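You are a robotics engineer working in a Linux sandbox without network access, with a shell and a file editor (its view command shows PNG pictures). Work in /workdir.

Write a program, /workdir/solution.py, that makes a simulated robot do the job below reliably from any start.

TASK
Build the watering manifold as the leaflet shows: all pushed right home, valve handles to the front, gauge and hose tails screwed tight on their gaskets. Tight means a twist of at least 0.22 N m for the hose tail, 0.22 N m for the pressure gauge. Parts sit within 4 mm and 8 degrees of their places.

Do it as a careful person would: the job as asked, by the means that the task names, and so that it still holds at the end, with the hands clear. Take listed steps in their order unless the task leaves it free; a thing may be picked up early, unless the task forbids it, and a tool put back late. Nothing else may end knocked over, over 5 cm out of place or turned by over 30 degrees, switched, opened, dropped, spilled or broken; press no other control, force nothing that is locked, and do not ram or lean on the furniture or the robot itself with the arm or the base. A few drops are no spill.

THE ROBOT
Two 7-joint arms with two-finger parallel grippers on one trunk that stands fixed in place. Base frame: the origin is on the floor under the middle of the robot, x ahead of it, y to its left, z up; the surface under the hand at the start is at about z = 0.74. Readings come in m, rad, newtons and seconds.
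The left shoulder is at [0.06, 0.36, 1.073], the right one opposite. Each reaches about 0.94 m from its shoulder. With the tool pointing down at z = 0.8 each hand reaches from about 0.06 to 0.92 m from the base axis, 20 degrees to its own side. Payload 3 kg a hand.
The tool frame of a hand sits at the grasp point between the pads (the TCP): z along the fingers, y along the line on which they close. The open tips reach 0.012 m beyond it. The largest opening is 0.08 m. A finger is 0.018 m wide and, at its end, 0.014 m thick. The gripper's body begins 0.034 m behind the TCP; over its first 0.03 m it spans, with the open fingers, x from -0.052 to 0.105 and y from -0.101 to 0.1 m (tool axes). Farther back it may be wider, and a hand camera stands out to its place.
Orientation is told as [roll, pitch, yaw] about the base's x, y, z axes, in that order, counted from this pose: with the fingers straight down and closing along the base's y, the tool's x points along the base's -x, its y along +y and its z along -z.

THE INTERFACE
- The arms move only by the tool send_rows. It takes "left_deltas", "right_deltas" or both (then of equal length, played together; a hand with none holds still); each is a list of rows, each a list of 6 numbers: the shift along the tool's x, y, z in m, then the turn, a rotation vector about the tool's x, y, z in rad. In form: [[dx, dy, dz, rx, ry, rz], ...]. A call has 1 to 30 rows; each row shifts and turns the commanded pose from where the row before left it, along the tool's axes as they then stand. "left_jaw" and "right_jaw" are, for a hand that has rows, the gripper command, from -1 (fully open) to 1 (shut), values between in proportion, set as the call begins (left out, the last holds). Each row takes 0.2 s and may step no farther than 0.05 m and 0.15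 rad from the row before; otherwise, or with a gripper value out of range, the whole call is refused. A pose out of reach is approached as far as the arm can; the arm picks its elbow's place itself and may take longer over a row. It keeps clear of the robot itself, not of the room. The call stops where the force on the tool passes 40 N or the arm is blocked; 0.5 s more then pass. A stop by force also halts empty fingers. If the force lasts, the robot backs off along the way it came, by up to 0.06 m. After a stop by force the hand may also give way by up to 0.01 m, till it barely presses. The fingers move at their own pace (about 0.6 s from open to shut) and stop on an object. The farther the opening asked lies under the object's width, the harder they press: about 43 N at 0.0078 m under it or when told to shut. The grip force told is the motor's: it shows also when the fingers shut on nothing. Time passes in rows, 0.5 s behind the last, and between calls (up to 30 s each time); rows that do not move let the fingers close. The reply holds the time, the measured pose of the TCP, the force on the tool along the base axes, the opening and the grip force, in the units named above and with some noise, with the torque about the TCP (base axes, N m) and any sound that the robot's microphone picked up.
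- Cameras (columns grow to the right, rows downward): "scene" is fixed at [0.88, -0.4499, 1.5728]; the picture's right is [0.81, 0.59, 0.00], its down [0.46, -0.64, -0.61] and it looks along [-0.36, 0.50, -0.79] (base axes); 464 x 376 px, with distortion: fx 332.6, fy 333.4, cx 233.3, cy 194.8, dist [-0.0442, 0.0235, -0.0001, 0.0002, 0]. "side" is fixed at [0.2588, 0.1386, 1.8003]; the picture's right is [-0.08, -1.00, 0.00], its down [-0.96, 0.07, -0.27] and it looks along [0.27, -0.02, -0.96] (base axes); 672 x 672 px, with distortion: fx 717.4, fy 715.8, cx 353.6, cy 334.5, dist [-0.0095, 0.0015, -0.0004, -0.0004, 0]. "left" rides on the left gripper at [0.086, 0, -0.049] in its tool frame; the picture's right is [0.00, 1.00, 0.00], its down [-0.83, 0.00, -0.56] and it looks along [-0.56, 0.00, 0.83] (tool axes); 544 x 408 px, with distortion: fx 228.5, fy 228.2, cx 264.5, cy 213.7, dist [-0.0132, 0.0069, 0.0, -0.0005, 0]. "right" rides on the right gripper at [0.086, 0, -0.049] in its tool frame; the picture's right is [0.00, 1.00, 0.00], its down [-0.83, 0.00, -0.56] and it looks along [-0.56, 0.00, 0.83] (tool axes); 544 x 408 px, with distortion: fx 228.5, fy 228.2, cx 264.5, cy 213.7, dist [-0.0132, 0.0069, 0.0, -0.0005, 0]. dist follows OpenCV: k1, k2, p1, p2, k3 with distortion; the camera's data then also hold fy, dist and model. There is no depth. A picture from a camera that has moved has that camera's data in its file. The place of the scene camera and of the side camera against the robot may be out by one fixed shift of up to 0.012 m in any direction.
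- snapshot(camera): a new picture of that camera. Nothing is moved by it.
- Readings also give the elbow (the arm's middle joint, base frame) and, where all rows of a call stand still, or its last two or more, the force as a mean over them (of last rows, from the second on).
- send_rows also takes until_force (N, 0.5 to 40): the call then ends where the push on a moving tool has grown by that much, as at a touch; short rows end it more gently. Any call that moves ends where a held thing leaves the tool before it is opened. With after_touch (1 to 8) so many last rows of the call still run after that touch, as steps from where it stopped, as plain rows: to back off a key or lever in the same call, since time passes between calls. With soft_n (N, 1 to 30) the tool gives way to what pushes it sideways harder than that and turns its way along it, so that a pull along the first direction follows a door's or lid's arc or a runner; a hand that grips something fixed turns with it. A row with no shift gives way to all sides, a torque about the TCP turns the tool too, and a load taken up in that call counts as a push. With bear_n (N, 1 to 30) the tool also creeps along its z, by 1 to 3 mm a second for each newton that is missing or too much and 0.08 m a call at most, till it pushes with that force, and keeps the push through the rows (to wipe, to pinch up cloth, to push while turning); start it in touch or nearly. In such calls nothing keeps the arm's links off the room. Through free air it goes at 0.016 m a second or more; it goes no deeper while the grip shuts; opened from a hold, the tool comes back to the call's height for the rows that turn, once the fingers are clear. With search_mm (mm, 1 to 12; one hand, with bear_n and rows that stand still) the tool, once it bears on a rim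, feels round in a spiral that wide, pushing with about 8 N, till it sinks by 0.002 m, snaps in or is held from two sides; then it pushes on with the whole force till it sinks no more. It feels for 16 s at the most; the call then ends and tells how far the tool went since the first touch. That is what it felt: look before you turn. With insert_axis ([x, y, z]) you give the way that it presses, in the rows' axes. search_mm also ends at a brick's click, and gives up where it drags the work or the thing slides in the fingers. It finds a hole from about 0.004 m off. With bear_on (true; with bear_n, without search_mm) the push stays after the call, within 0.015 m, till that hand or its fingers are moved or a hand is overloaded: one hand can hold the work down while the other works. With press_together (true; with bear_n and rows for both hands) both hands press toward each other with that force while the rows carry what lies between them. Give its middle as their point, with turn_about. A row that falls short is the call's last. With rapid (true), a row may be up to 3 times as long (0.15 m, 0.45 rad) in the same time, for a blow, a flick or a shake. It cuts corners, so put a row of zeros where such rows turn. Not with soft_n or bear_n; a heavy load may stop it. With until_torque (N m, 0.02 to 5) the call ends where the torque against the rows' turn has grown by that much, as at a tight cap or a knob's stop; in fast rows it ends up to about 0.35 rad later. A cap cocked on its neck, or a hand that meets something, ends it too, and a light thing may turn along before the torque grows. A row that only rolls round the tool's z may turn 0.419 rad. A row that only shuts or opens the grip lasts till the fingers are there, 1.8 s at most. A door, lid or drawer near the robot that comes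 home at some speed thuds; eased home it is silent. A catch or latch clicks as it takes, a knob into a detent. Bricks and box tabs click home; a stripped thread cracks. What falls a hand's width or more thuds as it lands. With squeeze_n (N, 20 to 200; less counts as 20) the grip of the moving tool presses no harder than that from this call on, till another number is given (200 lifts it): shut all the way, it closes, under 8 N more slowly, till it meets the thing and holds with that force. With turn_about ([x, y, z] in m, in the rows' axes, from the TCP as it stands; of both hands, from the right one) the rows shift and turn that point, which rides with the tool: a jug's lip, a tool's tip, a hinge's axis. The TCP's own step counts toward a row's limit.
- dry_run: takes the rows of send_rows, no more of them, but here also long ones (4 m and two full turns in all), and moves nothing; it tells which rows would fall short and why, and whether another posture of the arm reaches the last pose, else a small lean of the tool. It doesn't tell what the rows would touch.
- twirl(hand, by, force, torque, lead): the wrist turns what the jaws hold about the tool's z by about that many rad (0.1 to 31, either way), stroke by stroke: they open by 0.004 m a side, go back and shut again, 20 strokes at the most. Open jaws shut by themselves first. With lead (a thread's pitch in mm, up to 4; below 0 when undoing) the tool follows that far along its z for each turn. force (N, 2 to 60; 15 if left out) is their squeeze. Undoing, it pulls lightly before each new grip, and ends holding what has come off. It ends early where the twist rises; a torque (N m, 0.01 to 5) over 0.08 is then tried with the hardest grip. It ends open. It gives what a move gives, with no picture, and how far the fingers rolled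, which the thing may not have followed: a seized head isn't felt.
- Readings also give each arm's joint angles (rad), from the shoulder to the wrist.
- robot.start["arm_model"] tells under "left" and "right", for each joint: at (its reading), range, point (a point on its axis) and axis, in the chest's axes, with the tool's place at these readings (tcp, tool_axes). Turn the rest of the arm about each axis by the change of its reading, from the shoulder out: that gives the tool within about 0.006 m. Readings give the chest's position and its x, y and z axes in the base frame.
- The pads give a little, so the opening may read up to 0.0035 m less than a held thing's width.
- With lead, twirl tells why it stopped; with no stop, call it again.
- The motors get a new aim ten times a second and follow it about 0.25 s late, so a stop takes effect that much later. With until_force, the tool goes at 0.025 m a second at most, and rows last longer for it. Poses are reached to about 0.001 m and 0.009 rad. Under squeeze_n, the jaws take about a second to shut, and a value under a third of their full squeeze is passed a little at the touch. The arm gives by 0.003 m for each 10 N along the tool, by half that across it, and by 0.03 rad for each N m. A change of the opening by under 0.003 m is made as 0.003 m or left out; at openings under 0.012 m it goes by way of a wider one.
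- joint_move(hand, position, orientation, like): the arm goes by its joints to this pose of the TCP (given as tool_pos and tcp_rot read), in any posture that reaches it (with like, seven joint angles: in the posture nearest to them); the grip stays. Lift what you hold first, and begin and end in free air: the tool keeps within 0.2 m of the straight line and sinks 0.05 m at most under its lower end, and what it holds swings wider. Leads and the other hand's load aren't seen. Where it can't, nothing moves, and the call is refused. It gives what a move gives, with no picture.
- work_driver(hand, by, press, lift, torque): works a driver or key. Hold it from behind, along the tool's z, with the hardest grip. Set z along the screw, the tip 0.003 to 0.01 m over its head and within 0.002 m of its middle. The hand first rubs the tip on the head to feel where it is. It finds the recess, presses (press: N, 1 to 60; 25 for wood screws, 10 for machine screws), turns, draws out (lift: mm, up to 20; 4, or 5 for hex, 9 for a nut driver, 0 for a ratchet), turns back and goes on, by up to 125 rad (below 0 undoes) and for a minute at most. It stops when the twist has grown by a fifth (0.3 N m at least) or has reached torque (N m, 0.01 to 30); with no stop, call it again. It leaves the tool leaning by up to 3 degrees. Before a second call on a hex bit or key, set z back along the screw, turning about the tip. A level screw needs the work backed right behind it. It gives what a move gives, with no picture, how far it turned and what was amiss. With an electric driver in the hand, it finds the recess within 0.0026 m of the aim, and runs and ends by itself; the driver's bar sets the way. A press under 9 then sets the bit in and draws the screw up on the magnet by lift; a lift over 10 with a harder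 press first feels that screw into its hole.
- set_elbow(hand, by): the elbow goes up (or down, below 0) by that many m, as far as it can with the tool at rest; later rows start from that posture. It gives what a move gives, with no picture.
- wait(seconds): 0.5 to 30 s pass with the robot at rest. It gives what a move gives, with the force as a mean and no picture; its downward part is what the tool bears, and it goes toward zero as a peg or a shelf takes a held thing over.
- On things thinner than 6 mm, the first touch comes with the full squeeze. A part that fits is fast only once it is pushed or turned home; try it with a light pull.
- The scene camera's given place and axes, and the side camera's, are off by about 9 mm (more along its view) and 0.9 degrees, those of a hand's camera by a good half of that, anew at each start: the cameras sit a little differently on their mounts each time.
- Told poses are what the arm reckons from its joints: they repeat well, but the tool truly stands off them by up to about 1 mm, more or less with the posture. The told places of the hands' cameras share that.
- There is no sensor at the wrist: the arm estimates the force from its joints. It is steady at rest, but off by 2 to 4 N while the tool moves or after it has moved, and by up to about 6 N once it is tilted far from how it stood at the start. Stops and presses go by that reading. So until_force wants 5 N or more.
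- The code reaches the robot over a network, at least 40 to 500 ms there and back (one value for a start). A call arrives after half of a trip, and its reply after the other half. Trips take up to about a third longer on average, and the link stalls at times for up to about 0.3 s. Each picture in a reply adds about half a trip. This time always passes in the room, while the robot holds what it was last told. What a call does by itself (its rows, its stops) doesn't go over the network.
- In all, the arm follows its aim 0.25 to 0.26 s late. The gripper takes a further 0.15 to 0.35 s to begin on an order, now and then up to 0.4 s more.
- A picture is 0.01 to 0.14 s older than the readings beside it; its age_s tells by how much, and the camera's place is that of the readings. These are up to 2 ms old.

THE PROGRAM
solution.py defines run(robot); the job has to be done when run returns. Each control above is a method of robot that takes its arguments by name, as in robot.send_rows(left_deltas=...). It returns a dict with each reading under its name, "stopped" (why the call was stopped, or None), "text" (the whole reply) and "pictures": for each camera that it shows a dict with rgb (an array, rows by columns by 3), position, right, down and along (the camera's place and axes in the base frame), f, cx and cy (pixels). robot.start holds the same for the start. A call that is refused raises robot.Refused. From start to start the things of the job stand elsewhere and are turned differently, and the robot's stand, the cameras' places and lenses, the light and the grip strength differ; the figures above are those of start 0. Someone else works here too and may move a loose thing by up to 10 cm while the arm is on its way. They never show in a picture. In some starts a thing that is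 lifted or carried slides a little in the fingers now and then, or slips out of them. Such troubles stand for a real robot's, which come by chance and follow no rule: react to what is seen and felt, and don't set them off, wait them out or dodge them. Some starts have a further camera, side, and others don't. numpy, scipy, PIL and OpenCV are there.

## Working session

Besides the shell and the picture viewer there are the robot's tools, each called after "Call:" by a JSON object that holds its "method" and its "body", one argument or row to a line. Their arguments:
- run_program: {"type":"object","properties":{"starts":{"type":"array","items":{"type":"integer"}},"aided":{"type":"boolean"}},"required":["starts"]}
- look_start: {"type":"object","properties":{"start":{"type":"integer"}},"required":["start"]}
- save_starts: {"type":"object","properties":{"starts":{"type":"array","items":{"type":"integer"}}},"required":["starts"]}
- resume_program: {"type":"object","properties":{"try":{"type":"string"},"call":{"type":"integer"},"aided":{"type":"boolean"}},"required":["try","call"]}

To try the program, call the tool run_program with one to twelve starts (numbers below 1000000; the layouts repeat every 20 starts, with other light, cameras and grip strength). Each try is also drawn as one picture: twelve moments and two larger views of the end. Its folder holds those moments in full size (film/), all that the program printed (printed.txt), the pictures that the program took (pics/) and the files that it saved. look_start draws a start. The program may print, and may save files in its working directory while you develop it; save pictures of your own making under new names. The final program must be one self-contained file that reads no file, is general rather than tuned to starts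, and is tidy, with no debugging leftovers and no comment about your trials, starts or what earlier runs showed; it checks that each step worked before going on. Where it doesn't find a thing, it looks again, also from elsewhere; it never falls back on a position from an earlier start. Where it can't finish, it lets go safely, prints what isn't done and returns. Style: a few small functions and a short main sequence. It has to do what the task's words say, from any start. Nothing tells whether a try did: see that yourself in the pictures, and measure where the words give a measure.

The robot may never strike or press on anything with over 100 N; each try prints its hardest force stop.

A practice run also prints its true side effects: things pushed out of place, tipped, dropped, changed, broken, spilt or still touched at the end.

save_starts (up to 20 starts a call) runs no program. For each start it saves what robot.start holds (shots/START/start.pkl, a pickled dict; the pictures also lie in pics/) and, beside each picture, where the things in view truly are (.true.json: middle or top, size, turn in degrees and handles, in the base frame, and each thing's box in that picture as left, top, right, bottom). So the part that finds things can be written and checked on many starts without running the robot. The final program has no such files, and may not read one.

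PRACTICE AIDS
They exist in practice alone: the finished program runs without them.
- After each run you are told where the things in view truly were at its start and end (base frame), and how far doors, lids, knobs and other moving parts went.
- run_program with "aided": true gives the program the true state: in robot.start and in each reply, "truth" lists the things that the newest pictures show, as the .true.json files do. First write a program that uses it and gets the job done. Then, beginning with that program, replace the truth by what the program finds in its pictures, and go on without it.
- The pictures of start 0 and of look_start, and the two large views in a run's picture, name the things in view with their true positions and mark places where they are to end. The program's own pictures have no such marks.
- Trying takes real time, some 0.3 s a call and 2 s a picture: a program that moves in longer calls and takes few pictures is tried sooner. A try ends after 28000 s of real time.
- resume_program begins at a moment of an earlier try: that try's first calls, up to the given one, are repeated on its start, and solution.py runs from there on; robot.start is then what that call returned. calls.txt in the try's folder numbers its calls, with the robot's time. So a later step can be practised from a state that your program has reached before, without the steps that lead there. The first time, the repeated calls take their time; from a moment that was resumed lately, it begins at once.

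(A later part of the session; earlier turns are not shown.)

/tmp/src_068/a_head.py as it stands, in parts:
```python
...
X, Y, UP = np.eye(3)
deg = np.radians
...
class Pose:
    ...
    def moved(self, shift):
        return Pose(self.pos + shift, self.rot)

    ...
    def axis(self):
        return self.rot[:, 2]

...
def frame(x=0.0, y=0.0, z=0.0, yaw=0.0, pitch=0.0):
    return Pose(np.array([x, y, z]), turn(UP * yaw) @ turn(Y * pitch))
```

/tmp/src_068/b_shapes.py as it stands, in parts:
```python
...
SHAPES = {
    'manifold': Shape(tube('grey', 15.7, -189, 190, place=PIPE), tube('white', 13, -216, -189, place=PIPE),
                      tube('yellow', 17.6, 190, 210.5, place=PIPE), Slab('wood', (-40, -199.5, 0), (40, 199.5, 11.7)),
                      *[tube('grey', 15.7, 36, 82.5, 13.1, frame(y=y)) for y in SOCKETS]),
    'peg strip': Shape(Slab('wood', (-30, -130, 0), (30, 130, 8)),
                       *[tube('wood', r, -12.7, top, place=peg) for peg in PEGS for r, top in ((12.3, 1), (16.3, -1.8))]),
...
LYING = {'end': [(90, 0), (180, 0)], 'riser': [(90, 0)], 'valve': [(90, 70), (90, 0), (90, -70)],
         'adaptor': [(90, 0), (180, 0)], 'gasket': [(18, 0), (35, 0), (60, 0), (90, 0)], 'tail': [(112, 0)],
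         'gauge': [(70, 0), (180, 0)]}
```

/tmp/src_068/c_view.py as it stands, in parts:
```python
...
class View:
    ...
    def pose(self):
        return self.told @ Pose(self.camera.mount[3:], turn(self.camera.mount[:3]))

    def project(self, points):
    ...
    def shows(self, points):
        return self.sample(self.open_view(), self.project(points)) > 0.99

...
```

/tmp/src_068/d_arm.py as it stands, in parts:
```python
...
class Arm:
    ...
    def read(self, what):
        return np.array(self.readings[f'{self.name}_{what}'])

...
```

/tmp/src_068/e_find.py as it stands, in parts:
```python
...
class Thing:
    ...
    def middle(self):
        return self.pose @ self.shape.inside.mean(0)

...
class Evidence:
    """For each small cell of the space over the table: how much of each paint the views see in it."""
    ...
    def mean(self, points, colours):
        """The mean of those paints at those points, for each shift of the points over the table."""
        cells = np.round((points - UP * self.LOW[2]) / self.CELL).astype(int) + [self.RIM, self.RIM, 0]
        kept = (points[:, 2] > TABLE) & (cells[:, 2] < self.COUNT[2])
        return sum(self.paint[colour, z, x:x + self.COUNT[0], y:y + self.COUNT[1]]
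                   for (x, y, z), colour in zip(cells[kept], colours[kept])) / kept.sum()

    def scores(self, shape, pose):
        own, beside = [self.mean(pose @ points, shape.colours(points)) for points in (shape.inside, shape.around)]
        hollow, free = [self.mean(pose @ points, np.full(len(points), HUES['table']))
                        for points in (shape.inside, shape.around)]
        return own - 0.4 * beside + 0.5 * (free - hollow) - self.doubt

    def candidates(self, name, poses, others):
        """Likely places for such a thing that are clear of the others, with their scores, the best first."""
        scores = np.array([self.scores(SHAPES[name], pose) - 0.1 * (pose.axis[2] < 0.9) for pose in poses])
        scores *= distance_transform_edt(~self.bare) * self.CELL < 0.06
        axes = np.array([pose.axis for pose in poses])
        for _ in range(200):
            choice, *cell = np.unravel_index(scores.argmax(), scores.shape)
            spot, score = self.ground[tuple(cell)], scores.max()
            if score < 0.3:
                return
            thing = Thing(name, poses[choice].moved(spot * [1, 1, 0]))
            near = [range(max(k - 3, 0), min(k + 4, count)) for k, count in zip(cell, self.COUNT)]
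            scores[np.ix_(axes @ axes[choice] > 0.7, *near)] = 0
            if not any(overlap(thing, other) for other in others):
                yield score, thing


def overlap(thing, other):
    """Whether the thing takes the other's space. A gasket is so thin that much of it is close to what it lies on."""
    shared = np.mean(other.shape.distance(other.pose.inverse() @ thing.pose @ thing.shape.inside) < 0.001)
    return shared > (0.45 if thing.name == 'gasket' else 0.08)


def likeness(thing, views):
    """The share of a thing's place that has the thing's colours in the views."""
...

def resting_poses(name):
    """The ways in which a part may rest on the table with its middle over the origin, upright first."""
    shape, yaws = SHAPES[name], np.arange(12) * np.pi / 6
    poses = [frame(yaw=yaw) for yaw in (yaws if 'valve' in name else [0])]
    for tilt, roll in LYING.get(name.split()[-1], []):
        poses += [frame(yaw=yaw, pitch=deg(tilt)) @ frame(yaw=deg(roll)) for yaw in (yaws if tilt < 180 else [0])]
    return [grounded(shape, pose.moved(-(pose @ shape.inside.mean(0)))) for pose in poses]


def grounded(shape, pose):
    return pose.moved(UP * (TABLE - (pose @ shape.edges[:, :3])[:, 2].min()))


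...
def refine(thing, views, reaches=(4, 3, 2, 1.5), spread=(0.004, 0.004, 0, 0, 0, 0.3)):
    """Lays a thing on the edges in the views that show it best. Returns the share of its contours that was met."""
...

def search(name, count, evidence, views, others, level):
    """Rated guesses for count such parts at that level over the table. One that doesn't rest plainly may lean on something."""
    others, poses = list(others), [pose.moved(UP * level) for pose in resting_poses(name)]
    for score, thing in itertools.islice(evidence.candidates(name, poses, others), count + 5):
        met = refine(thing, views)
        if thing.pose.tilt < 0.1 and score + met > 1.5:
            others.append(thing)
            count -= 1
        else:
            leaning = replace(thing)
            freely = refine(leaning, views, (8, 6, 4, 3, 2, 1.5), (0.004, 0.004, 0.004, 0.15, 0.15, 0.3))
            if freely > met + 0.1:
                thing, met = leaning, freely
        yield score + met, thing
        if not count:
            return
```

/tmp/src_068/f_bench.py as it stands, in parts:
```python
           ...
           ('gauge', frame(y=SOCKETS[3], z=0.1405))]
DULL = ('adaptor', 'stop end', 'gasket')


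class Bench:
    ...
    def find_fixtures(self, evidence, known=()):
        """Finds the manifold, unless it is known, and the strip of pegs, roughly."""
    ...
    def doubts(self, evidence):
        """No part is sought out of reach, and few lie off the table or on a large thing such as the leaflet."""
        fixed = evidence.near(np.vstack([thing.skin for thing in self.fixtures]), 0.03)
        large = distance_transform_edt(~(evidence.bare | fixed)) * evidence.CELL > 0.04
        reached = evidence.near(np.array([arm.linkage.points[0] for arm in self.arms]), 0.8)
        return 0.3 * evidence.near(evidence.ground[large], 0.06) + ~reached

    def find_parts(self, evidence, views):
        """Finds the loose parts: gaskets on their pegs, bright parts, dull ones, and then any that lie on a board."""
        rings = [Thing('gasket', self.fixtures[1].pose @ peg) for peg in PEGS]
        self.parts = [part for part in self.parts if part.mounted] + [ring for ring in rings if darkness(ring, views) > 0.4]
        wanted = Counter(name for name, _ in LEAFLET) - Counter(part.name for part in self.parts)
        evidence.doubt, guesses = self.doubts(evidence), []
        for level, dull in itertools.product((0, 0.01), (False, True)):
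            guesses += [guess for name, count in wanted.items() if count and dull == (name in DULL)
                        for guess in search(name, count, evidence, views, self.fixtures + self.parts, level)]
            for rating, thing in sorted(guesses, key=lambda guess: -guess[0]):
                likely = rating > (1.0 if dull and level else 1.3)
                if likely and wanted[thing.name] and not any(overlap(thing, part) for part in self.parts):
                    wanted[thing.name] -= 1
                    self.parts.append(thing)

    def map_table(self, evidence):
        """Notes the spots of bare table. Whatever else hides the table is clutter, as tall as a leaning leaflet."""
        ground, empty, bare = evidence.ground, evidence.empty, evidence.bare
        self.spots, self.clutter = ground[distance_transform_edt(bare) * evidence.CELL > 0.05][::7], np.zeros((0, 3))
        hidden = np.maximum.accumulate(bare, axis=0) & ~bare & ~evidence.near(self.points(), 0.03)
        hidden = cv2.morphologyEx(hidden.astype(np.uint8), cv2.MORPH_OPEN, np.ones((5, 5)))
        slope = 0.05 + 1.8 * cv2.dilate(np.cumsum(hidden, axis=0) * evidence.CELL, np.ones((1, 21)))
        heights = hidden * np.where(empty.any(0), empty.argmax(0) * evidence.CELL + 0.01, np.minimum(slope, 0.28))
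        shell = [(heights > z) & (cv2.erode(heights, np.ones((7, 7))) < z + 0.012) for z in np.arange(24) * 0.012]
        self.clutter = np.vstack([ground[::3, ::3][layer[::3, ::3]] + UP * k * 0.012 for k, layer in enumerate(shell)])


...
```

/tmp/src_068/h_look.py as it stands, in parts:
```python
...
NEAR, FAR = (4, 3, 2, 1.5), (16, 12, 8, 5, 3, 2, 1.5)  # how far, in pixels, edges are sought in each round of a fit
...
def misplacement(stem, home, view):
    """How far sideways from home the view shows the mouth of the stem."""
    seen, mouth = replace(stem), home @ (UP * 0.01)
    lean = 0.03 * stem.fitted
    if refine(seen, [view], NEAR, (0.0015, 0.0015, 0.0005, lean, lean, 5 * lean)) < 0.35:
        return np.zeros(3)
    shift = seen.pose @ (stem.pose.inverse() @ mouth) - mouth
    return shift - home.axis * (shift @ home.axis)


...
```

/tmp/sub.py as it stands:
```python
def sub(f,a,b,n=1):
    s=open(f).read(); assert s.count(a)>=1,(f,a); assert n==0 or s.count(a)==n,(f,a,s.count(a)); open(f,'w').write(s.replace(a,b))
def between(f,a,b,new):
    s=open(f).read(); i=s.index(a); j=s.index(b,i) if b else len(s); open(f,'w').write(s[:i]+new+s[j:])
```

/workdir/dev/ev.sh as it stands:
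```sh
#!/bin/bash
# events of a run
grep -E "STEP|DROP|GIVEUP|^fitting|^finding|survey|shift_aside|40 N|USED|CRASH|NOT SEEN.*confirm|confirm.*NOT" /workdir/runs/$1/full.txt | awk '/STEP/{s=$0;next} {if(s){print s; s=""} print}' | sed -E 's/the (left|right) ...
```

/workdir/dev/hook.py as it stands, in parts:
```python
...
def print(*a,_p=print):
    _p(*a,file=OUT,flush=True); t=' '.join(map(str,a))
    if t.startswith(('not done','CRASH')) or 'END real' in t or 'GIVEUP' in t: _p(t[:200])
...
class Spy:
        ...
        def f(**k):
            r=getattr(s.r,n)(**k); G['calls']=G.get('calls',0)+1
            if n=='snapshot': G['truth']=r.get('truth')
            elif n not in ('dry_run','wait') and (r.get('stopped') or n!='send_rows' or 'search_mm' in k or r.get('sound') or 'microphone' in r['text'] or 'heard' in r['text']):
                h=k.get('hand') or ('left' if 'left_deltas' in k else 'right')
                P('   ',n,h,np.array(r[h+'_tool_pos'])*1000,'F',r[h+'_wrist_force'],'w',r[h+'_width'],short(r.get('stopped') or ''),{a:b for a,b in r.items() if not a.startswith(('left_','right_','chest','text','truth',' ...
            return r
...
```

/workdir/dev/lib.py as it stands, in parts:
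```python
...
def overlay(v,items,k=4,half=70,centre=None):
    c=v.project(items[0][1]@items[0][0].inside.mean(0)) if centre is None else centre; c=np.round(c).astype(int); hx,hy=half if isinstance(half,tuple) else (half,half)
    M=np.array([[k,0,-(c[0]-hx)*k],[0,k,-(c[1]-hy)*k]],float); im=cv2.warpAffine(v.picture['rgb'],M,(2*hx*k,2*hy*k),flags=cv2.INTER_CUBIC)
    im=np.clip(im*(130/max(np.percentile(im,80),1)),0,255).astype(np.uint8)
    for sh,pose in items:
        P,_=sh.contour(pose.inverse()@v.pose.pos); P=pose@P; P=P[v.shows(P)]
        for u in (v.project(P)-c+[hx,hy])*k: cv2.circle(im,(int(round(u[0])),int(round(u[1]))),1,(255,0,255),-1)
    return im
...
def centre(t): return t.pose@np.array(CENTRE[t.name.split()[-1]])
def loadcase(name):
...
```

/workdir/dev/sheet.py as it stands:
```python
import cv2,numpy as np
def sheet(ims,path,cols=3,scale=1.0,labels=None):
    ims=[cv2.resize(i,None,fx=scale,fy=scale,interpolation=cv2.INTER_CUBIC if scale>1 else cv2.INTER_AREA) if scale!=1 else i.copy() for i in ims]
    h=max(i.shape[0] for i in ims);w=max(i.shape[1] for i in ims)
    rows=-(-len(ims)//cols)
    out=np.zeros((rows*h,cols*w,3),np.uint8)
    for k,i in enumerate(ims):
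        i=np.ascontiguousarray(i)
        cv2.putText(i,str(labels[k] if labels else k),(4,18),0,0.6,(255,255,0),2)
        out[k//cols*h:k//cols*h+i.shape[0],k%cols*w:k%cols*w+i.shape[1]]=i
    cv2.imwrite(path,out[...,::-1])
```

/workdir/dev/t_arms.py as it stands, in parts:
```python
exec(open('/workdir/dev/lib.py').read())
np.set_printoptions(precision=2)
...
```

```bash
cd /workdir; for d in 068_start37 068_start39; do echo == $d; dev/ev.sh $d 230 | head -14; done; for d in runs/058* runs/06[4-7]*; do echo "$d: $(grep -c 'slipped\|no longer held\|left the tool' $d/full.txt)"; done
```

```text
== 068_start37
 73 #43 survey 17 [] v10
 167 #86 STEP 2 riser
 188 #98 v30 held riser [ 0.2 0.1 -0.3 0.2] 0.51 [-0.3 0. 20.3 1.3] 0.77 USED true-nominal(tool) [ 0.1 0.1 21.6] t0 F24.3
 272 #150 STEP 5 red valve
fitting the red valve: the part has slipped out of the left hand
 329 #191 survey 16 [] v44
fitting the red valve: no red valve is in sight
 394 #223 survey 16 [] v56
fitting the red valve: no red valve is in sight
 460 #255 survey 16 [] v68
fitting the red valve: no red valve is in sight
 523 #287 survey 16 [] v80
fitting the red valve: no red valve is in sight
 593 #319 survey 16 [] v92
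== 068_start39
 76 #43 survey 17 [] v10
 76 #43 STEP 0 stop end
 76 #43 shift_aside adaptor left tilt 0>0 cost 0.3 tilts 0 0  [568.7 -67.9 740. ] -> [300. -95.9 741. ]
 260 #141 STEP 4 riser
fitting the riser: the part has slipped out of the left hand
 328 #182 survey 17 ['riser [661.7 278.5 752. ] t89 true [0.665, 0.276, 0.753] y-98 t90'] v42
 328 #182 shift_aside riser left ANYHOW tilt 89>89 cost 0.0 tilts 0 0  [629.5 282.7 753. ] -> [614.2 -80.3 754. ]
 405 #219 survey 17 ['riser [ 645.1 -104.1 752. ] t89 true [0.644, -0.103, 0.753] y-135 t90'] v54
 405 #219 shift_aside riser left tilt 89>0 cost 2.2 tilts 41 47  [ 668.3 -126.8 753. ] -> [ 555.6 -182.9 741. ]
 497 #261 STEP 5 red valve
fitting the red valve: the part has slipped out of the left hand
 565 #306 survey 16 [] v74
fitting the red valve: no red valve is in sight
 632 #338 survey 16 [] v86
runs/058_start23: 0
runs/058_start25: 0
runs/058_start26: 0
runs/058_start27: 2
runs/064_start28: 0
runs/064_start43: 0
runs/064_start45: 0
runs/064_start47: 1
runs/065_start28: 0
runs/066_start29: 0
runs/066_start30: 0
runs/066_start31: 0
runs/066_start32: 0
runs/067_start33: 0
runs/067_start34: 2
runs/067_start35: 0
runs/067_start36: 1
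```

```bash
cd /workdir; python - <<'P'
exec(open('/tmp/sub.py').read())
sub('src/h_look.py','''    """How far sideways from home the view shows the mouth of the stem."""''','''    """How far sideways from home the mouth of the stem is: a good half of what the one view shows."""''')
sub('src/h_look.py','''    return shift - home.axis * (shift @ home.axis)''','''    return 0.6 * (shift - home.axis * (shift @ home.axis))''')
P
python dev/mkbench.py 068_start37 068_start39 068_start38 058_start25 058_start27 058_start23 064_start47 067_start34 067_start36; ls dev/cases | grep -v ^04; dev/cases.sh 058_ 064_ 067_ 068_
```

```text
058_start23_v028.pkl
058_start23_v041.pkl
058_start25_v076.pkl
058_start25_v096.pkl
058_start27_v050.pkl
058_start27_v062.pkl
058_start27_v117.pkl
064_start47_v028.pkl
064_start47_v092.pkl
067_start34_v025.pkl
067_start34_v040.pkl
067_start36_v057.pkl
067_start36_v073.pkl
068_start37_v044.pkl
068_start37_v056.pkl
068_start38_v046.pkl
068_start38_v078.pkl
068_start38_v096.pkl
068_start38_v107.pkl
068_start39_v042.pkl
068_start39_v054.pkl
068_start39_v074.pkl
068_start39_v086.pkl
start23_v028 26s off stop end 11mm t70/150
start23_v041 19s off stop end 7mm t105/150
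start34_v040 24s FALSE gauge [0.604, -0.325, 0.762] t179
start37_v044 20s MISS red valve [0.745, 0.164, 0.767] t90
start37_v056 17s MISS red valve [0.745, 0.164, 0.767] t90
start38_v078 18s MISS gasket [0.517, -0.532, 0.758] t90; FALSE gasket [0.34, 0.702, 0.767] t89
start38_v096 22s MISS gasket [0.517, -0.532, 0.758] t90
start38_v107 35s MISS gasket [0.517, -0.532, 0.758] t90
start39_v074 19s MISS red valve [0.71, 0.322, 0.773] t136
start39_v086 23s MISS red valve [0.71, 0.322, 0.773] t136
```

```bash
cd /workdir; cat > /tmp/t5.py <<'P'
exec(open('/workdir/dev/lib.py').read())
rows=[]
for name,what in (('068_start37_v044','red valve'),('068_start39_v074','red valve'),('068_start38_v078','gasket'),('058_start23_v028','stop end')):
    b,V,T=loadcase(name); E=Evidence(V); b.find_fixtures(E,known=b.fixtures[:1]); E.doubt=0
    us=[u for u in T if u['name']==what and u['tilt']>20]; u=us[0]; c=np.array(u['centre']); print(name,u)
    cell=np.round((c-E.LOW)/E.CELL).astype(int)[:2]; D=b.doubts(E); dist=distance_transform_edt(~E.bare)*E.CELL
    print(' doubt',D[tuple(cell)],'dist from bare',dist[tuple(cell)])
    for level in (0,0.01):
        poses=[p.moved(UP*level) for p in resting_poses(what)]
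        S=np.array([E.scores(SHAPES[what],p)[cell[0]-4:cell[0]+5,cell[1]-4:cell[1]+5] for p in poses]); k=np.unravel_index(S.argmax(),S.shape)
        t=Thing(what,poses[k[0]].moved(E.ground[cell[0]-4+k[1],cell[1]-4+k[2]]*[1,1,0])); m=refine(t,V); t2=replace(t); m2=refine(t2,V,(8,6,4,3,2,1.5),(0.004,0.004,0.004,0.15,0.15,0.3))
        print(' level',level,'score %.2f'%S.max(),'tilt',np.degrees(poses[k[0]].tilt).round(),'met %.2f free %.2f'%(m,m2),centre(t2),np.degrees(t2.pose.tilt).round())
    vs=sorted([v for v in V if v.shows(c[None])[0]],key=lambda v:np.linalg.norm(v.pose.pos-c))[:5]
    ims=[overlay(v,[(t2.shape,t2.pose)],k=4,half=45,centre=v.project(c)) for v in vs]; rows.append(np.hstack(ims+[ims[0]*0]*(5-len(ims))))
cv2.imwrite('v/a.png',np.vstack(rows)[...,::-1])
P
python /tmp/t5.py
```

```text
068_start37_v044 {'name': 'red valve', 'centre': [0.745, 0.164, 0.767], 'size': [0.041, 0.062, 0.076], 'yaw': -175.0, 'tilt': 90, 'foot_top_z': [0.732, 0.802]}
 doubt 0.3 dist from bare 0.021540659228538015
 level 0 score 0.61 tilt 0.0 met 0.26 free 0.26 [0.7433 0.1614 0.7783] 10.0
 level 0.01 score 0.64 tilt 0.0 met 0.24 free 0.26 [0.7394 0.1631 0.7843] 11.0
068_start39_v074 {'name': 'red valve', 'centre': [0.71, 0.322, 0.773], 'size': [0.041, 0.062, 0.076], 'yaw': -157.0, 'tilt': 136, 'foot_top_z': [0.723, 0.822]}
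 doubt 0.3 dist from bare 0.016
 level 0 score 0.74 tilt 90.0 met 0.27 free 0.41 [0.7145 0.3218 0.7607] 67.0
 level 0.01 score 0.73 tilt 90.0 met 0.34 free 0.42 [0.7102 0.3233 0.7734] 69.0
068_start38_v078 {'name': 'gasket', 'centre': [0.517, -0.532, 0.758], 'size': [0.034, 0.034, 0.004], 'yaw': 70.0, 'tilt': 90, 'foot_top_z': [0.736, 0.779]}
 doubt 0.0 dist from bare 0.004
 level 0 score 0.44 tilt 90.0 met 0.78 free 0.83 [ 0.5167 -0.5323  0.7569] 91.0
 level 0.01 score 0.30 tilt 90.0 met 0.45 free 0.82 [ 0.5167 -0.5323  0.7569] 89.0
058_start23_v028 {'name': 'stop end', 'centre': [0.663, -0.177, 0.758], 'size': [0.032, 0.032, 0.028], 'yaw': 101.0, 'tilt': 150, 'foot_top_z': [0.736, 0.781]}
 doubt 0.0 dist from bare 0.00894427190999916
 level 0 score 0.76 tilt 90.0 met 0.32 free 0.43 [ 0.6662 -0.1796  0.748 ] 71.0
 level 0.01 score 0.67 tilt 90.0 met 0.26 free 0.42 [ 0.6644 -0.1812  0.7496] 76.0
```

View /workdir/v/a.png

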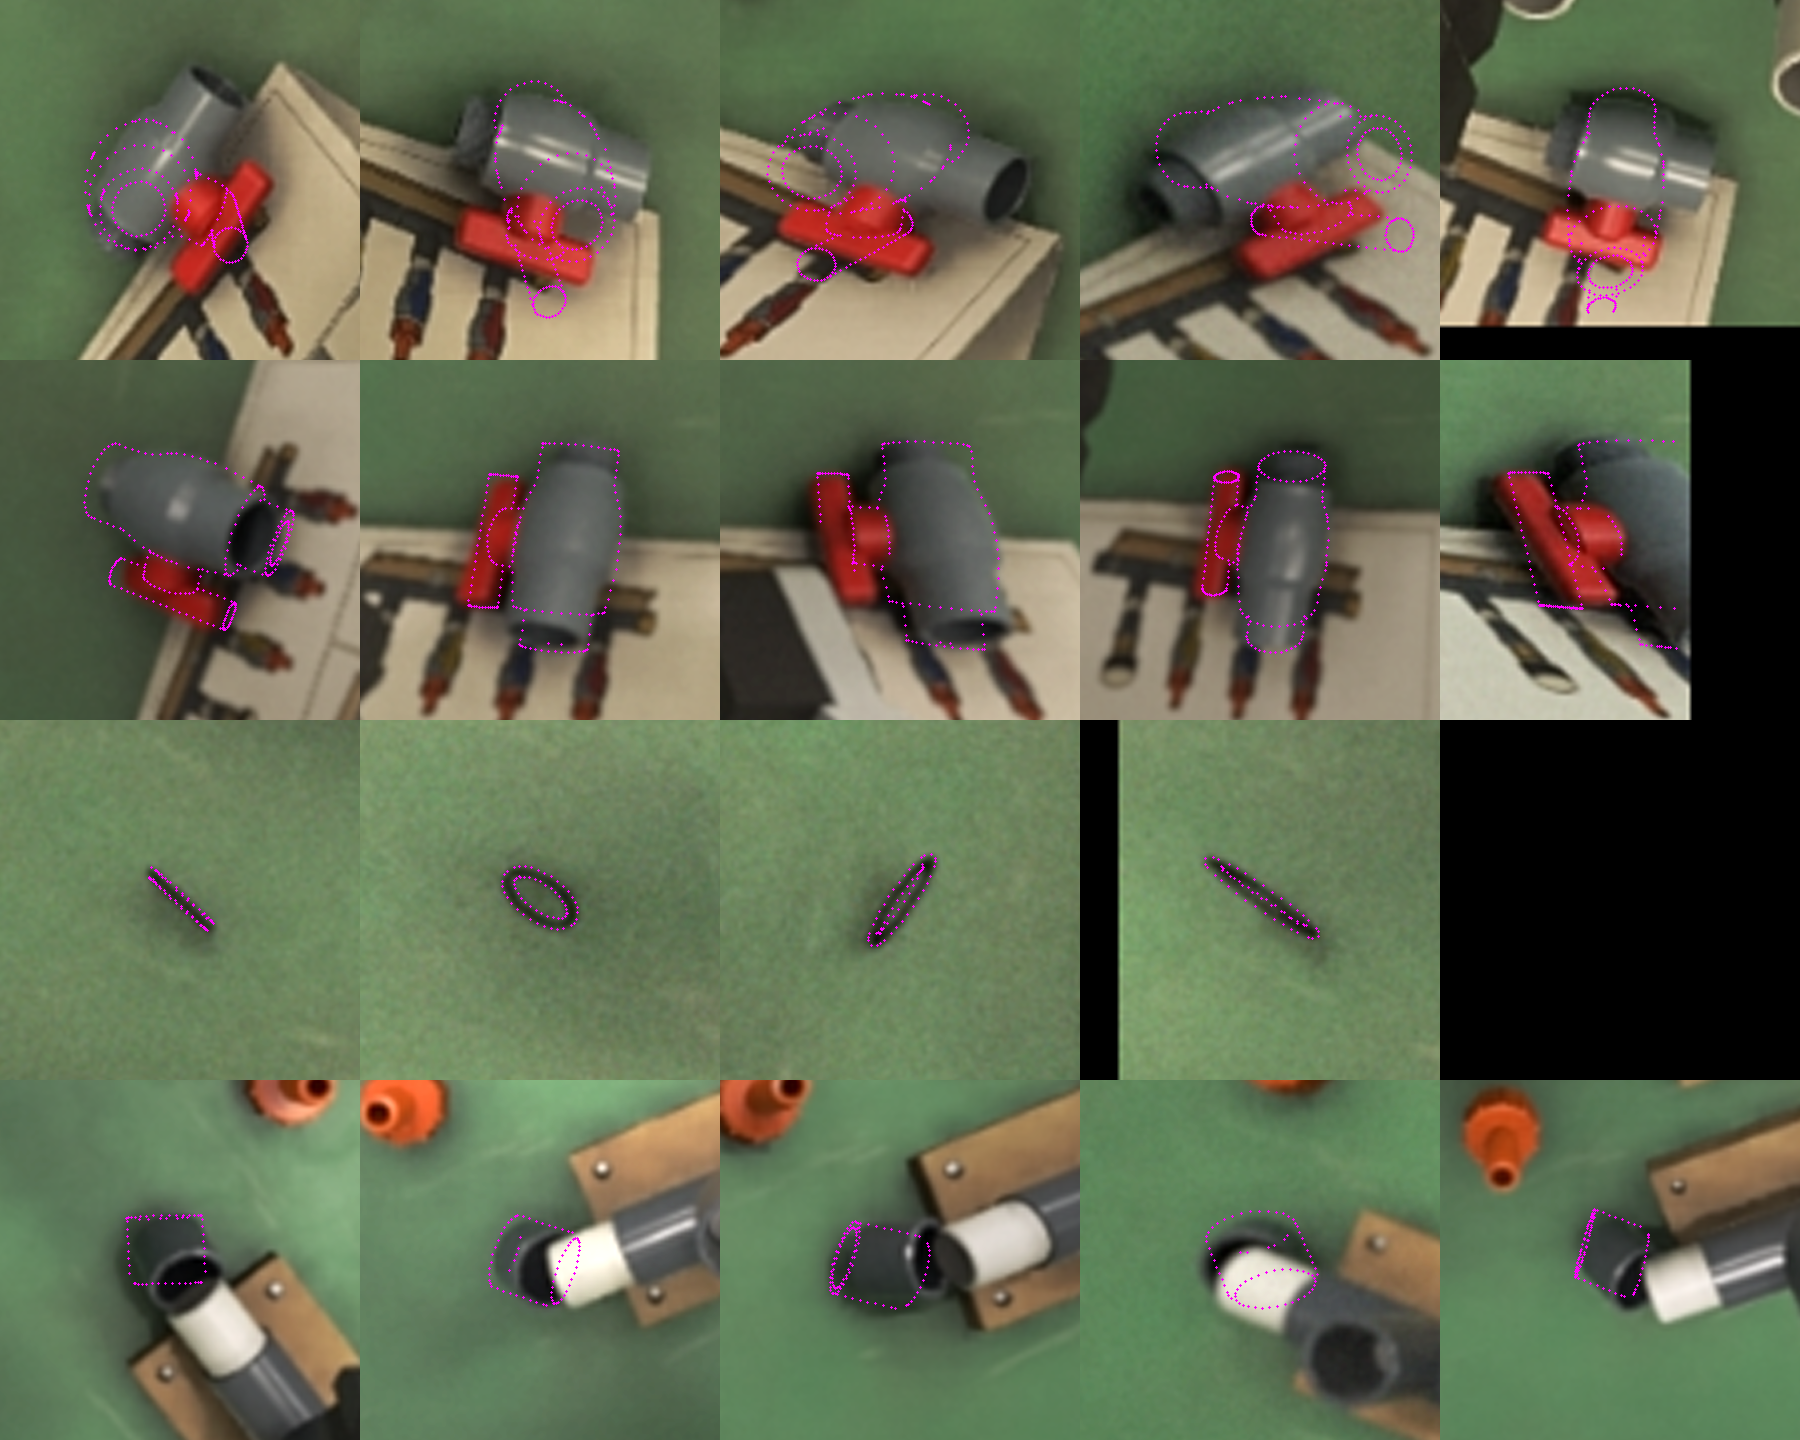

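```bash
cd /workdir; cat > /tmp/t6.py <<'P'
exec(open('/workdir/dev/lib.py').read())
for name in ('068_start38_v078','068_start38_v096','068_start38_v107'):
    b,V,T=loadcase(name); E=Evidence(V); b.find_fixtures(E,known=b.fixtures[:1]); refine(b.fixtures[1],V,FAR); b.find_parts(E,V); print(name)
    others=[p for p in b.fixtures+b.parts if not (p.name=='gasket' and p.pose.tilt>0.5)]
    for level in (0,0.01):
        poses=[p.moved(UP*level) for p in resting_poses('gasket')]
        for s,t in itertools.islice(E.candidates('gasket',poses,others),12):
            c=t.middle; m=refine(t,V); t2=replace(t); m2=refine(t2,V,(8,6,4,3,2,1.5),(0.004,0.004,0.004,0.15,0.15,0.3))
            print('  ',level,'%.2f'%s,c,np.degrees(t.pose.tilt).round(),'met %.2f %.2f like %.2f %.2f'%(m,m2,likeness(t,V),likeness(t2,V)),'views',sum(v.shows(c[None])[0] for v in V))
P
python /tmp/t6.py
```

```text
068_start38_v078
   0 0.61 [0.492  0.692  0.7544] 60.0 met 0.48 0.51 like 0.62 0.71 views 2
   0 0.57 [0.352  0.704  0.7462] 18.0 met 0.22 0.29 like 0.43 0.27 views 2
   0 0.51 [0.472  0.692  0.7544] 60.0 met 0.50 0.52 like 0.57 0.51 views 2
   0 0.49 [ 0.34   -0.18    0.7462] 18.0 met 0.29 0.31 like 0.23 0.23 views 7
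   0 0.45 [0.344  0.704  0.7565] 90.0 met 0.52 0.52 like 0.82 0.84 views 1
   0 0.43 [0.488  0.708  0.7462] 18.0 met 0.13 0.34 like 0.46 0.52 views 2
   0 0.43 [ 0.34   -0.176   0.7565] 90.0 met 0.27 0.28 like 0.26 0.18 views 7
   0 0.43 [0.524  0.692  0.7544] 60.0 met 0.44 0.50 like 0.47 0.44 views 2
   0 0.43 [0.376  0.692  0.7544] 60.0 met 0.46 0.53 like 0.47 0.57 views 2
   0 0.42 [ 0.332  -0.104   0.7565] 90.0 met 0.31 0.38 like 0.30 0.28 views 7
   0 0.42 [ 0.336  -0.096   0.7565] 90.0 met 0.32 0.33 like 0.31 0.29 views 7
   0 0.41 [ 0.356  -0.032   0.7565] 90.0 met 0.28 0.34 like 0.29 0.30 views 7
   0.01 0.65 [0.344  0.704  0.7665] 90.0 met 0.52 0.52 like 0.80 0.79 views 1
   0.01 0.64 [0.348  0.7    0.7665] 90.0 met 0.47 0.47 like 0.93 0.24 views 1
   0.01 0.62 [0.352  0.688  0.7644] 60.0 met 0.50 0.51 like 0.69 0.64 views 1
   0.01 0.60 [0.496  0.684  0.7644] 60.0 met 0.45 0.51 like 0.73 0.69 views 2
   0.01 0.52 [0.352  0.704  0.7562] 18.0 met 0.19 0.25 like 0.34 0.26 views 1
   0.01 0.52 [0.476  0.684  0.7644] 60.0 met 0.47 0.52 like 0.62 0.59 views 2
   0.01 0.48 [0.336  0.704  0.7562] 18.0 met 0.24 0.28 like 0.48 0.47 views 1
   0.01 0.47 [0.368  0.688  0.7644] 60.0 met 0.51 0.51 like 0.60 0.67 views 2
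   0.01 0.45 [0.352  0.7    0.7602] 35.0 met 0.27 0.40 like 0.36 0.29 views 1
   0.01 0.44 [ 0.344 -0.188  0.752] 0.0 met 0.28 0.32 like 0.20 0.21 views 7
   0.01 0.42 [0.516  0.684  0.7644] 60.0 met 0.48 0.52 like 0.46 0.43 views 2
   0.01 0.42 [0.48   0.704  0.7665] 90.0 met 0.15 0.15 like 0.40 0.21 views 2
068_start38_v096
   0 0.46 [ 0.336  -0.176   0.7462] 18.0 met 0.27 0.29 like 0.23 0.18 views 7
   0 0.42 [ 0.336  -0.104   0.7565] 90.0 met 0.31 0.33 like 0.33 0.29 views 7
   0 0.42 [ 0.34   -0.176   0.7565] 90.0 met 0.27 0.29 like 0.25 0.20 views 7
   0 0.41 [ 0.352  -0.032   0.7565] 90.0 met 0.32 0.40 like 0.27 0.27 views 8
   0 0.41 [ 0.356  -0.024   0.7565] 90.0 met 0.26 0.31 like 0.31 0.27 views 8
   0 0.40 [ 0.348  -0.02    0.7544] 60.0 met 0.33 0.38 like 0.33 0.25 views 8
   0 0.39 [ 0.336  -0.088   0.7565] 90.0 met 0.32 0.34 like 0.26 0.27 views 7
   0 0.39 [ 0.324  -0.1     0.7565] 90.0 met 0.30 0.29 like 0.25 0.17 views 7
   0 0.37 [ 0.352  -0.192   0.7462] 18.0 met 0.30 0.31 like 0.13 0.13 views 7
   0 0.36 [ 0.332  -0.176   0.7565] 90.0 met 0.27 0.37 like 0.17 0.07 views 7
   0 0.35 [0.352  0.708  0.7462] 18.0 met 0.22 0.25 like 0.16 0.08 views 2
   0 0.34 [0.484  0.708  0.7462] 18.0 met 0.16 0.23 like 0.21 0.08 views 2
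   0.01 0.43 [ 0.344 -0.188  0.752] 0.0 met 0.32 0.34 like 0.23 0.23 views 7
   0.01 0.38 [0.856  0.436  0.7644] 60.0 met 0.33 0.42 like 0.53 0.43 views 2
   0.01 0.37 [0.34   0.704  0.7665] 90.0 met 0.29 0.34 like 0.14 0.14 views 2
   0.01 0.37 [ 0.348  -0.016   0.7665] 90.0 met 0.34 0.34 like 0.27 0.24 views 8
   0.01 0.36 [0.344  0.7    0.7665] 90.0 met 0.31 0.35 like 0.26 0.00 views 2
   0.01 0.35 [0.476  0.696  0.7665] 90.0 met 0.19 0.18 like 0.32 0.30 views 2
   0.01 0.34 [ 0.328  -0.088   0.7665] 90.0 met 0.26 0.37 like 0.27 0.17 views 7
   0.01 0.33 [0.352  0.7    0.7562] 18.0 met 0.22 0.22 like 0.18 0.15 views 2
   0.01 0.33 [0.488  0.684  0.7644] 60.0 met 0.40 0.50 like 0.19 0.29 views 2
   0.01 0.33 [ 0.344  -0.024   0.7665] 90.0 met 0.32 0.34 like 0.26 0.12 views 8
   0.01 0.33 [0.74   0.704  0.7562] 18.0 met 0.24 0.26 like 0.14 0.13 views 1
   0.01 0.33 [0.856  0.432  0.7562] 18.0 met 0.13 0.20 like 0.27 0.30 views 2
068_start38_v107
   0 0.48 [ 0.34   -0.18    0.7462] 18.0 met 0.26 0.30 like 0.22 0.22 views 6
   0 0.43 [ 0.34   -0.176   0.7565] 90.0 met 0.27 0.29 like 0.25 0.23 views 6
   0 0.41 [ 0.332  -0.104   0.7565] 90.0 met 0.30 0.35 like 0.24 0.30 views 6
   0 0.40 [ 0.36   -0.024   0.7565] 90.0 met 0.37 0.38 like 0.27 0.26 views 6
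   0 0.40 [ 0.34   -0.092   0.7565] 90.0 met 0.34 0.35 like 0.31 0.28 views 6
   0 0.38 [ 0.352  -0.032   0.7565] 90.0 met 0.31 0.37 like 0.23 0.21 views 6
   0 0.37 [ 0.332  -0.176   0.7565] 90.0 met 0.29 0.35 like 0.16 0.07 views 6
   0 0.37 [0.352  0.704  0.7462] 18.0 met 0.31 0.24 like 0.11 0.11 views 2
   0 0.36 [ 0.344  -0.028   0.7565] 90.0 met 0.27 0.33 like 0.25 0.26 views 6
   0 0.34 [0.776  0.704  0.7462] 18.0 met 0.18 0.19 like 0.07 0.06 views 1
   0 0.34 [ 0.332  -0.084   0.7565] 90.0 met 0.30 0.35 like 0.19 0.20 views 6
   0 0.34 [ 0.328  -0.108   0.7462] 18.0 met 0.25 0.36 like 0.23 0.32 views 6
   0.01 0.45 [0.784  0.692  0.7665] 90.0 met 0.34 0.34 like 0.54 0.26 views 1
   0.01 0.44 [0.784  0.7    0.7665] 90.0 met 0.35 0.38 like 0.49 0.46 views 1
   0.01 0.44 [ 0.344 -0.188  0.752] 0.0 met 0.30 0.34 like 0.25 0.23 views 6
   0.01 0.44 [ 0.512  -0.34    0.7562] 18.0 met 0.25 0.28 like 0.24 0.23 views 6
   0.01 0.41 [0.776  0.696  0.7562] 18.0 met 0.21 0.21 like 0.10 0.09 views 1
   0.01 0.37 [0.856  0.436  0.7644] 60.0 met 0.30 0.38 like 0.52 0.41 views 2
   0.01 0.37 [ 0.328  -0.088   0.7665] 90.0 met 0.28 0.32 like 0.34 0.18 views 6
   0.01 0.37 [0.348  0.696  0.7665] 90.0 met 0.32 0.36 like 0.43 0.00 views 2
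   0.01 0.36 [0.856  0.432  0.7562] 18.0 met 0.13 0.32 like 0.28 0.14 views 3
   0.01 0.35 [ 0.496  -0.352   0.7644] 60.0 met 0.32 0.32 like 0.22 0.05 views 6
   0.01 0.35 [0.34   0.704  0.7665] 90.0 met 0.34 0.34 like 0.37 0.00 views 2
   0.01 0.34 [0.352  0.696  0.7562] 18.0 met 0.23 0.50 like 0.25 0.00 views 2
```

```bash
cd /workdir; cat dev/t_plan.py dev/par.sh; python - <<'P'
exec(open('/tmp/sub.py').read())
between('src/e_find.py','    def candidates(self','def overlap','''    def candidates(self, name, poses, others):
        """Likely places for such a thing that are clear of the others, with their scores, the best first."""
        close, peaks, tried = distance_transform_edt(~self.bare) * self.CELL < 0.06, [], []
        for pose in poses:
            scores = close * (self.scores(SHAPES[name], pose) - 0.1 * (pose.axis[2] < 0.9))
            tops = (scores > 0.3) & (scores == cv2.dilate(scores, np.ones((7, 7))))
            peaks += [(score, spot, pose) for score, spot in zip(scores[tops], self.ground[tops] * [1, 1, 0])]
        for score, spot, pose in sorted(peaks, key=lambda peak: -peak[0]):
            if not any(np.abs(spot - other).max() < 0.014 and pose.axis @ axis > 0.7 for other, axis in tried):
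                tried.append((spot, pose.axis))
                thing = Thing(name, pose.moved(spot))
                if not any(overlap(thing, other) for other in others):
                    yield score, thing
            if len(tried) == 200:
                return


''')
between('src/e_find.py','def resting_poses','def grounded','''def resting_poses(name, leaning):
    """The ways in which a part may rest on the table, or lean on something, with its middle over the origin."""
    shape, yaws = SHAPES[name], deg(np.arange(0, 360, 30))
    attitudes = [(0, 0), *LYING[name.split()[-1]]]
    if leaning:
        attitudes = itertools.product(range(30, 180, 20), range(0, 360, 45 if 'valve' in name else 360))
    poses = [frame(yaw=yaw, pitch=deg(tilt)) @ frame(yaw=deg(roll))
             for tilt, roll in attitudes for yaw in (yaws if tilt % 180 or 'valve' in name else [0])]
    return [grounded(shape, pose.moved(-(pose @ shape.inside.mean(0)))) for pose in poses]


''')
between('src/e_find.py','def search(',None,'''def search(name, count, evidence, views, others, level, leaning):
    """Rated guesses for count such parts at that level over the table."""
    others, poses = list(others), [pose.moved(UP * level) for pose in resting_poses(name, leaning)]
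    for score, thing in itertools.islice(evidence.candidates(name, poses, others), count + (15 if leaning else 5)):
        met = refine(thing, views)
        if thing.pose.tilt < 0.1 and score + met > 1.5:
            others.append(thing)
            count -= 1
        else:
            tipped = replace(thing)
            freely = refine(tipped, views, (8, 6, 4, 3, 2, 1.5), (0.004, 0.004, 0.004, 0.15, 0.15, 0.3))
            if freely > met + 0.1 or leaning:
                thing, met = tipped, freely
        thing.info = (score, met, level, leaning)
        yield score + met, thing
        if not count:
            return
''')
between('src/f_bench.py','        for level, dull in','    def map_table','''        for (level, leaning, enough), dull in itertools.product(ROUNDS, (False, True)):
            guesses += [guess for name, count in wanted.items() if count and dull == (name in DULL)
                        for guess in search(name, count, evidence, views, self.fixtures + self.parts, level, leaning)]
            for rating, thing in sorted(guesses, key=lambda guess: -guess[0]):
                if rating > enough and wanted[thing.name] and not any(overlap(thing, part) for part in self.parts):
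                    wanted[thing.name] -= 1
                    self.parts.append(thing)
        self.guesses = guesses

''')
sub('src/f_bench.py',"DULL = ('adaptor', 'stop end', 'gasket')\n","DULL = ('adaptor', 'stop end', 'gasket')\nROUNDS = ((0, False, 1.3), (0.01, False, 1.3), (0.003, True, 1.0))\n")
P
cat > /tmp/t7.py <<'P'
exec(open('/workdir/dev/lib.py').read())
names=['068_start37_v044','068_start37_v056','068_start39_v074','068_start39_v086','068_start38_v078','068_start38_v096','058_start23_v028','058_start23_v041']
for name in names[int(sys.argv[1])::2]:
    b,V,T=loadcase(name); t0=time.time(); E=Evidence(V); b.find_fixtures(E,known=b.fixtures[:1]); refine(b.fixtures[1],V,FAR); b.find_parts(E,V); print(name,'%.0fs'%(time.time()-t0),[(u['name'],u['centre'],u['tilt']) for u in T if u['tilt']>20 and u['name']!='hose tail'])
    for r,t in sorted([g for g in b.guesses if g[1].info[3]],key=lambda g:-g[0])[:5]: print('   %.2f'%r,t.name,centre(t).round(3),np.degrees(t.pose.tilt).round(),np.round(t.info,2),'like %.2f'%likeness(t,V),t in b.parts)
P
export OMP_NUM_THREADS=1 OPENBLAS_NUM_THREADS=1; python /tmp/t7.py 0 > /tmp/o0 2>&1 & python /tmp/t7.py 1 > /tmp/o1 2>&1; wait; cat /tmp/o0 /tmp/o1
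```

```text
exec(open('/workdir/dev/lib.py').read())
from types import SimpleNamespace as NS
for k in map(int,sys.argv[1:]):
    V,cams,T,M,S=loadcal(k); V=[v for v in V if v.tag in('survey','cal')]
    B=Bench(NS(start=pickle.load(open(f'/workdir/shots/{k}/start.pkl','rb')))); B.fixtures=[M,S]
    t0=time.time(); E=Evidence(V); B.find_parts(E,V); B.map_table(E); t1=time.time()
    pickle.dump(dict(parts=[(t.name,t.pose.pos,t.pose.rot) for t in B.parts],clutter=B.clutter,spots=B.spots),open(f'/workdir/dev/cal/bench{k}.pkl','wb'))
    bad=[]
    for x in T:
        if x['name'] in NAMES and x['name']!='pressure gauge':
            c=[t for t in B.parts if t.name==NAMES[x['name']] and np.linalg.norm((t.middle-x['centre'])[:2])<0.014]
            if not c: bad.append(x['name'])
    print(k,len(B.parts),len(B.clutter),len(B.spots),bad,[round(darkness(Thing('gasket',S.pose@p),V),2) for p in PEGS],'%.0f'%(t1-t0))
#!/bin/bash
export OMP_NUM_THREADS=1 OPENBLAS_NUM_THREADS=1; cd /workdir
python $1 0 1 2 3 4 5 6 7 8 9 > /tmp/a.txt 2>&1 &  python $1 10 11 12 13 14 15 16 17 18 19 > /tmp/b.txt 2>&1; wait; cat /tmp/a.txt /tmp/b.txt
068_start37_v044 35s [('red valve', [0.745, 0.164, 0.767], 90)]
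   1.10 red valve [0.746 0.164 0.767] 90.0 [0.43 0.67 0.   1.  ] like 0.83 True
   1.00 red valve [0.746 0.165 0.767] 83.0 [0.41 0.59 0.   1.  ] like 0.82 False
   0.74 red valve [0.737 0.164 0.782] 128.0 [0.35 0.38 0.   1.  ] like 0.72 False
   0.64 red valve [0.735 0.17  0.782] 46.0 [0.33 0.31 0.   1.  ] like 0.76 False
   0.63 red valve [0.742 0.173 0.782] 146.0 [0.34 0.29 0.   1.  ] like 0.74 False
068_start39_v074 60s [('red valve', [0.71, 0.322, 0.773], 136)]
   0.97 red valve [0.709 0.323 0.773] 135.0 [0.31 0.66 0.   1.  ] like 0.78 False
   0.84 red valve [0.705 0.321 0.777] 33.0 [0.44 0.4  0.   1.  ] like 0.77 False
   0.75 red valve [0.701 0.325 0.779] 164.0 [0.39 0.36 0.   1.  ] like 0.77 False
   0.74 red valve [0.71  0.322 0.771] 76.0 [0.35 0.39 0.   1.  ] like 0.72 False
   0.73 red valve [0.699 0.336 0.771] 81.0 [0.38 0.35 0.   1.  ] like 0.39 False
068_start38_v078 22s [('gasket', [0.517, -0.532, 0.758], 90)]
058_start23_v028 20s [('stop end', [0.663, -0.177, 0.758], 150)]
068_start37_v056 31s [('red valve', [0.745, 0.164, 0.767], 90)]
   1.05 red valve [0.745 0.164 0.767] 90.0 [0.38 0.67 0.   1.  ] like 0.83 True
   0.97 red valve [0.746 0.165 0.767] 84.0 [0.39 0.58 0.   1.  ] like 0.80 False
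068_start39_v086 50s [('red valve', [0.71, 0.322, 0.773], 136)]
   0.85 red valve [0.695 0.325 0.776] 175.0 [0.47 0.38 0.   1.  ] like 0.74 False
   0.83 red valve [0.702 0.321 0.779] 27.0 [0.42 0.41 0.   1.  ] like 0.78 False
   0.76 red valve [0.701 0.333 0.782] 42.0 [0.41 0.35 0.   1.  ] like 0.43 False
   0.71 red valve [0.686 0.317 0.777] 27.0 [0.42 0.29 0.   1.  ] like 0.54 False
   0.69 red valve [0.683 0.314 0.771] 114.0 [0.44 0.25 0.   1.  ] like 0.47 False
068_start38_v096 33s [('gasket', [0.517, -0.532, 0.758], 90)]
   0.85 gasket [ 0.349 -0.025  0.757] 151.0 [0.45 0.39 0.   1.  ] like 0.20 False
   0.82 gasket [0.488 0.69  0.755] 54.0 [0.32 0.5  0.   1.  ] like 0.24 False
   0.80 gasket [ 0.332 -0.181  0.756] 144.0 [0.44 0.36 0.   1.  ] like 0.25 False
   0.80 gasket [ 0.354 -0.014  0.764] 113.0 [0.45 0.35 0.   1.  ] like 0.19 False
   0.78 gasket [ 0.335 -0.087  0.763] 110.0 [0.42 0.36 0.   1.  ] like 0.20 False
058_start23_v041 22s [('stop end', [0.663, -0.177, 0.758], 150)]
```

```bash
cd /workdir; cat > /tmp/t8.py <<'P'
exec(open('/workdir/dev/lib.py').read())
import os
names=sorted(f[:-4] for f in os.listdir('/workdir/dev/cases')); part=int(sys.argv[1]); out=[]
ROUNDS=((0, False, 1.3), (0.01, False, 1.3))
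for name in names[part::2]:
    b,V,T=loadcase(name); E=Evidence(V); b.find_fixtures(E,known=b.fixtures[:1]); refine(b.fixtures[1],V,FAR); b.find_parts(E,V)
    for r,t in b.guesses:
        us=[u for u in T if u['name']==t.name]; lab='phantom'; tt=-1
        if t.name=='gauge' or not T: lab='unknown'
        for u in us:
            e=np.linalg.norm(centre(t)-u['centre']); dt=np.degrees(t.pose.tilt)-u['tilt']
            if t.name in ('riser','gasket'): dt=min(abs(dt),abs(180-np.degrees(t.pose.tilt)-u['tilt']))
            if e<0.03: lab='right' if e<0.005 and abs(dt)<12 else 'wrong'; tt=u['tilt']
        cell=np.clip(np.round((t.middle-E.LOW)/E.CELL).astype(int)[:2],0,[199,329])
        out.append(dict(case=name,name=t.name,lab=lab,tt=tt,tilt=np.degrees(t.pose.tilt),score=t.info[0],met=t.info[1],level=t.info[2],like=likeness(t,V),doubt=E.doubt[tuple(cell)],used=t in b.parts,views=sum(v.shows(t.middle[None])[0] for v in V),c=centre(t)))
pickle.dump(out,open(f'/tmp/g{part}.pkl','wb'))
P
export OMP_NUM_THREADS=1 OPENBLAS_NUM_THREADS=1; (python /tmp/t8.py 0 > /tmp/o0 2>&1 & python /tmp/t8.py 1 > /tmp/o1 2>&1; wait; cat /tmp/o0 /tmp/o1; echo done)
```

```text
Still running in the background as job /tmp/bash_jobs.1000/ffb690e7bc0f (pid 29976).
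```

```bash
cat /tmp/bash_jobs.1000/ffb690e7bc0f/stdout /tmp/bash_jobs.1000/ffb690e7bc0f/rc 2>&1; ls -la /tmp/g0.pkl /tmp/g1.pkl; pgrep -af t8.py
```

```text
done
0
-rw-r--r-- 1 agent agent 231672 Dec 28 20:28 /tmp/g0.pkl
-rw-r--r-- 1 agent agent 230328 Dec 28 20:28 /tmp/g1.pkl
```

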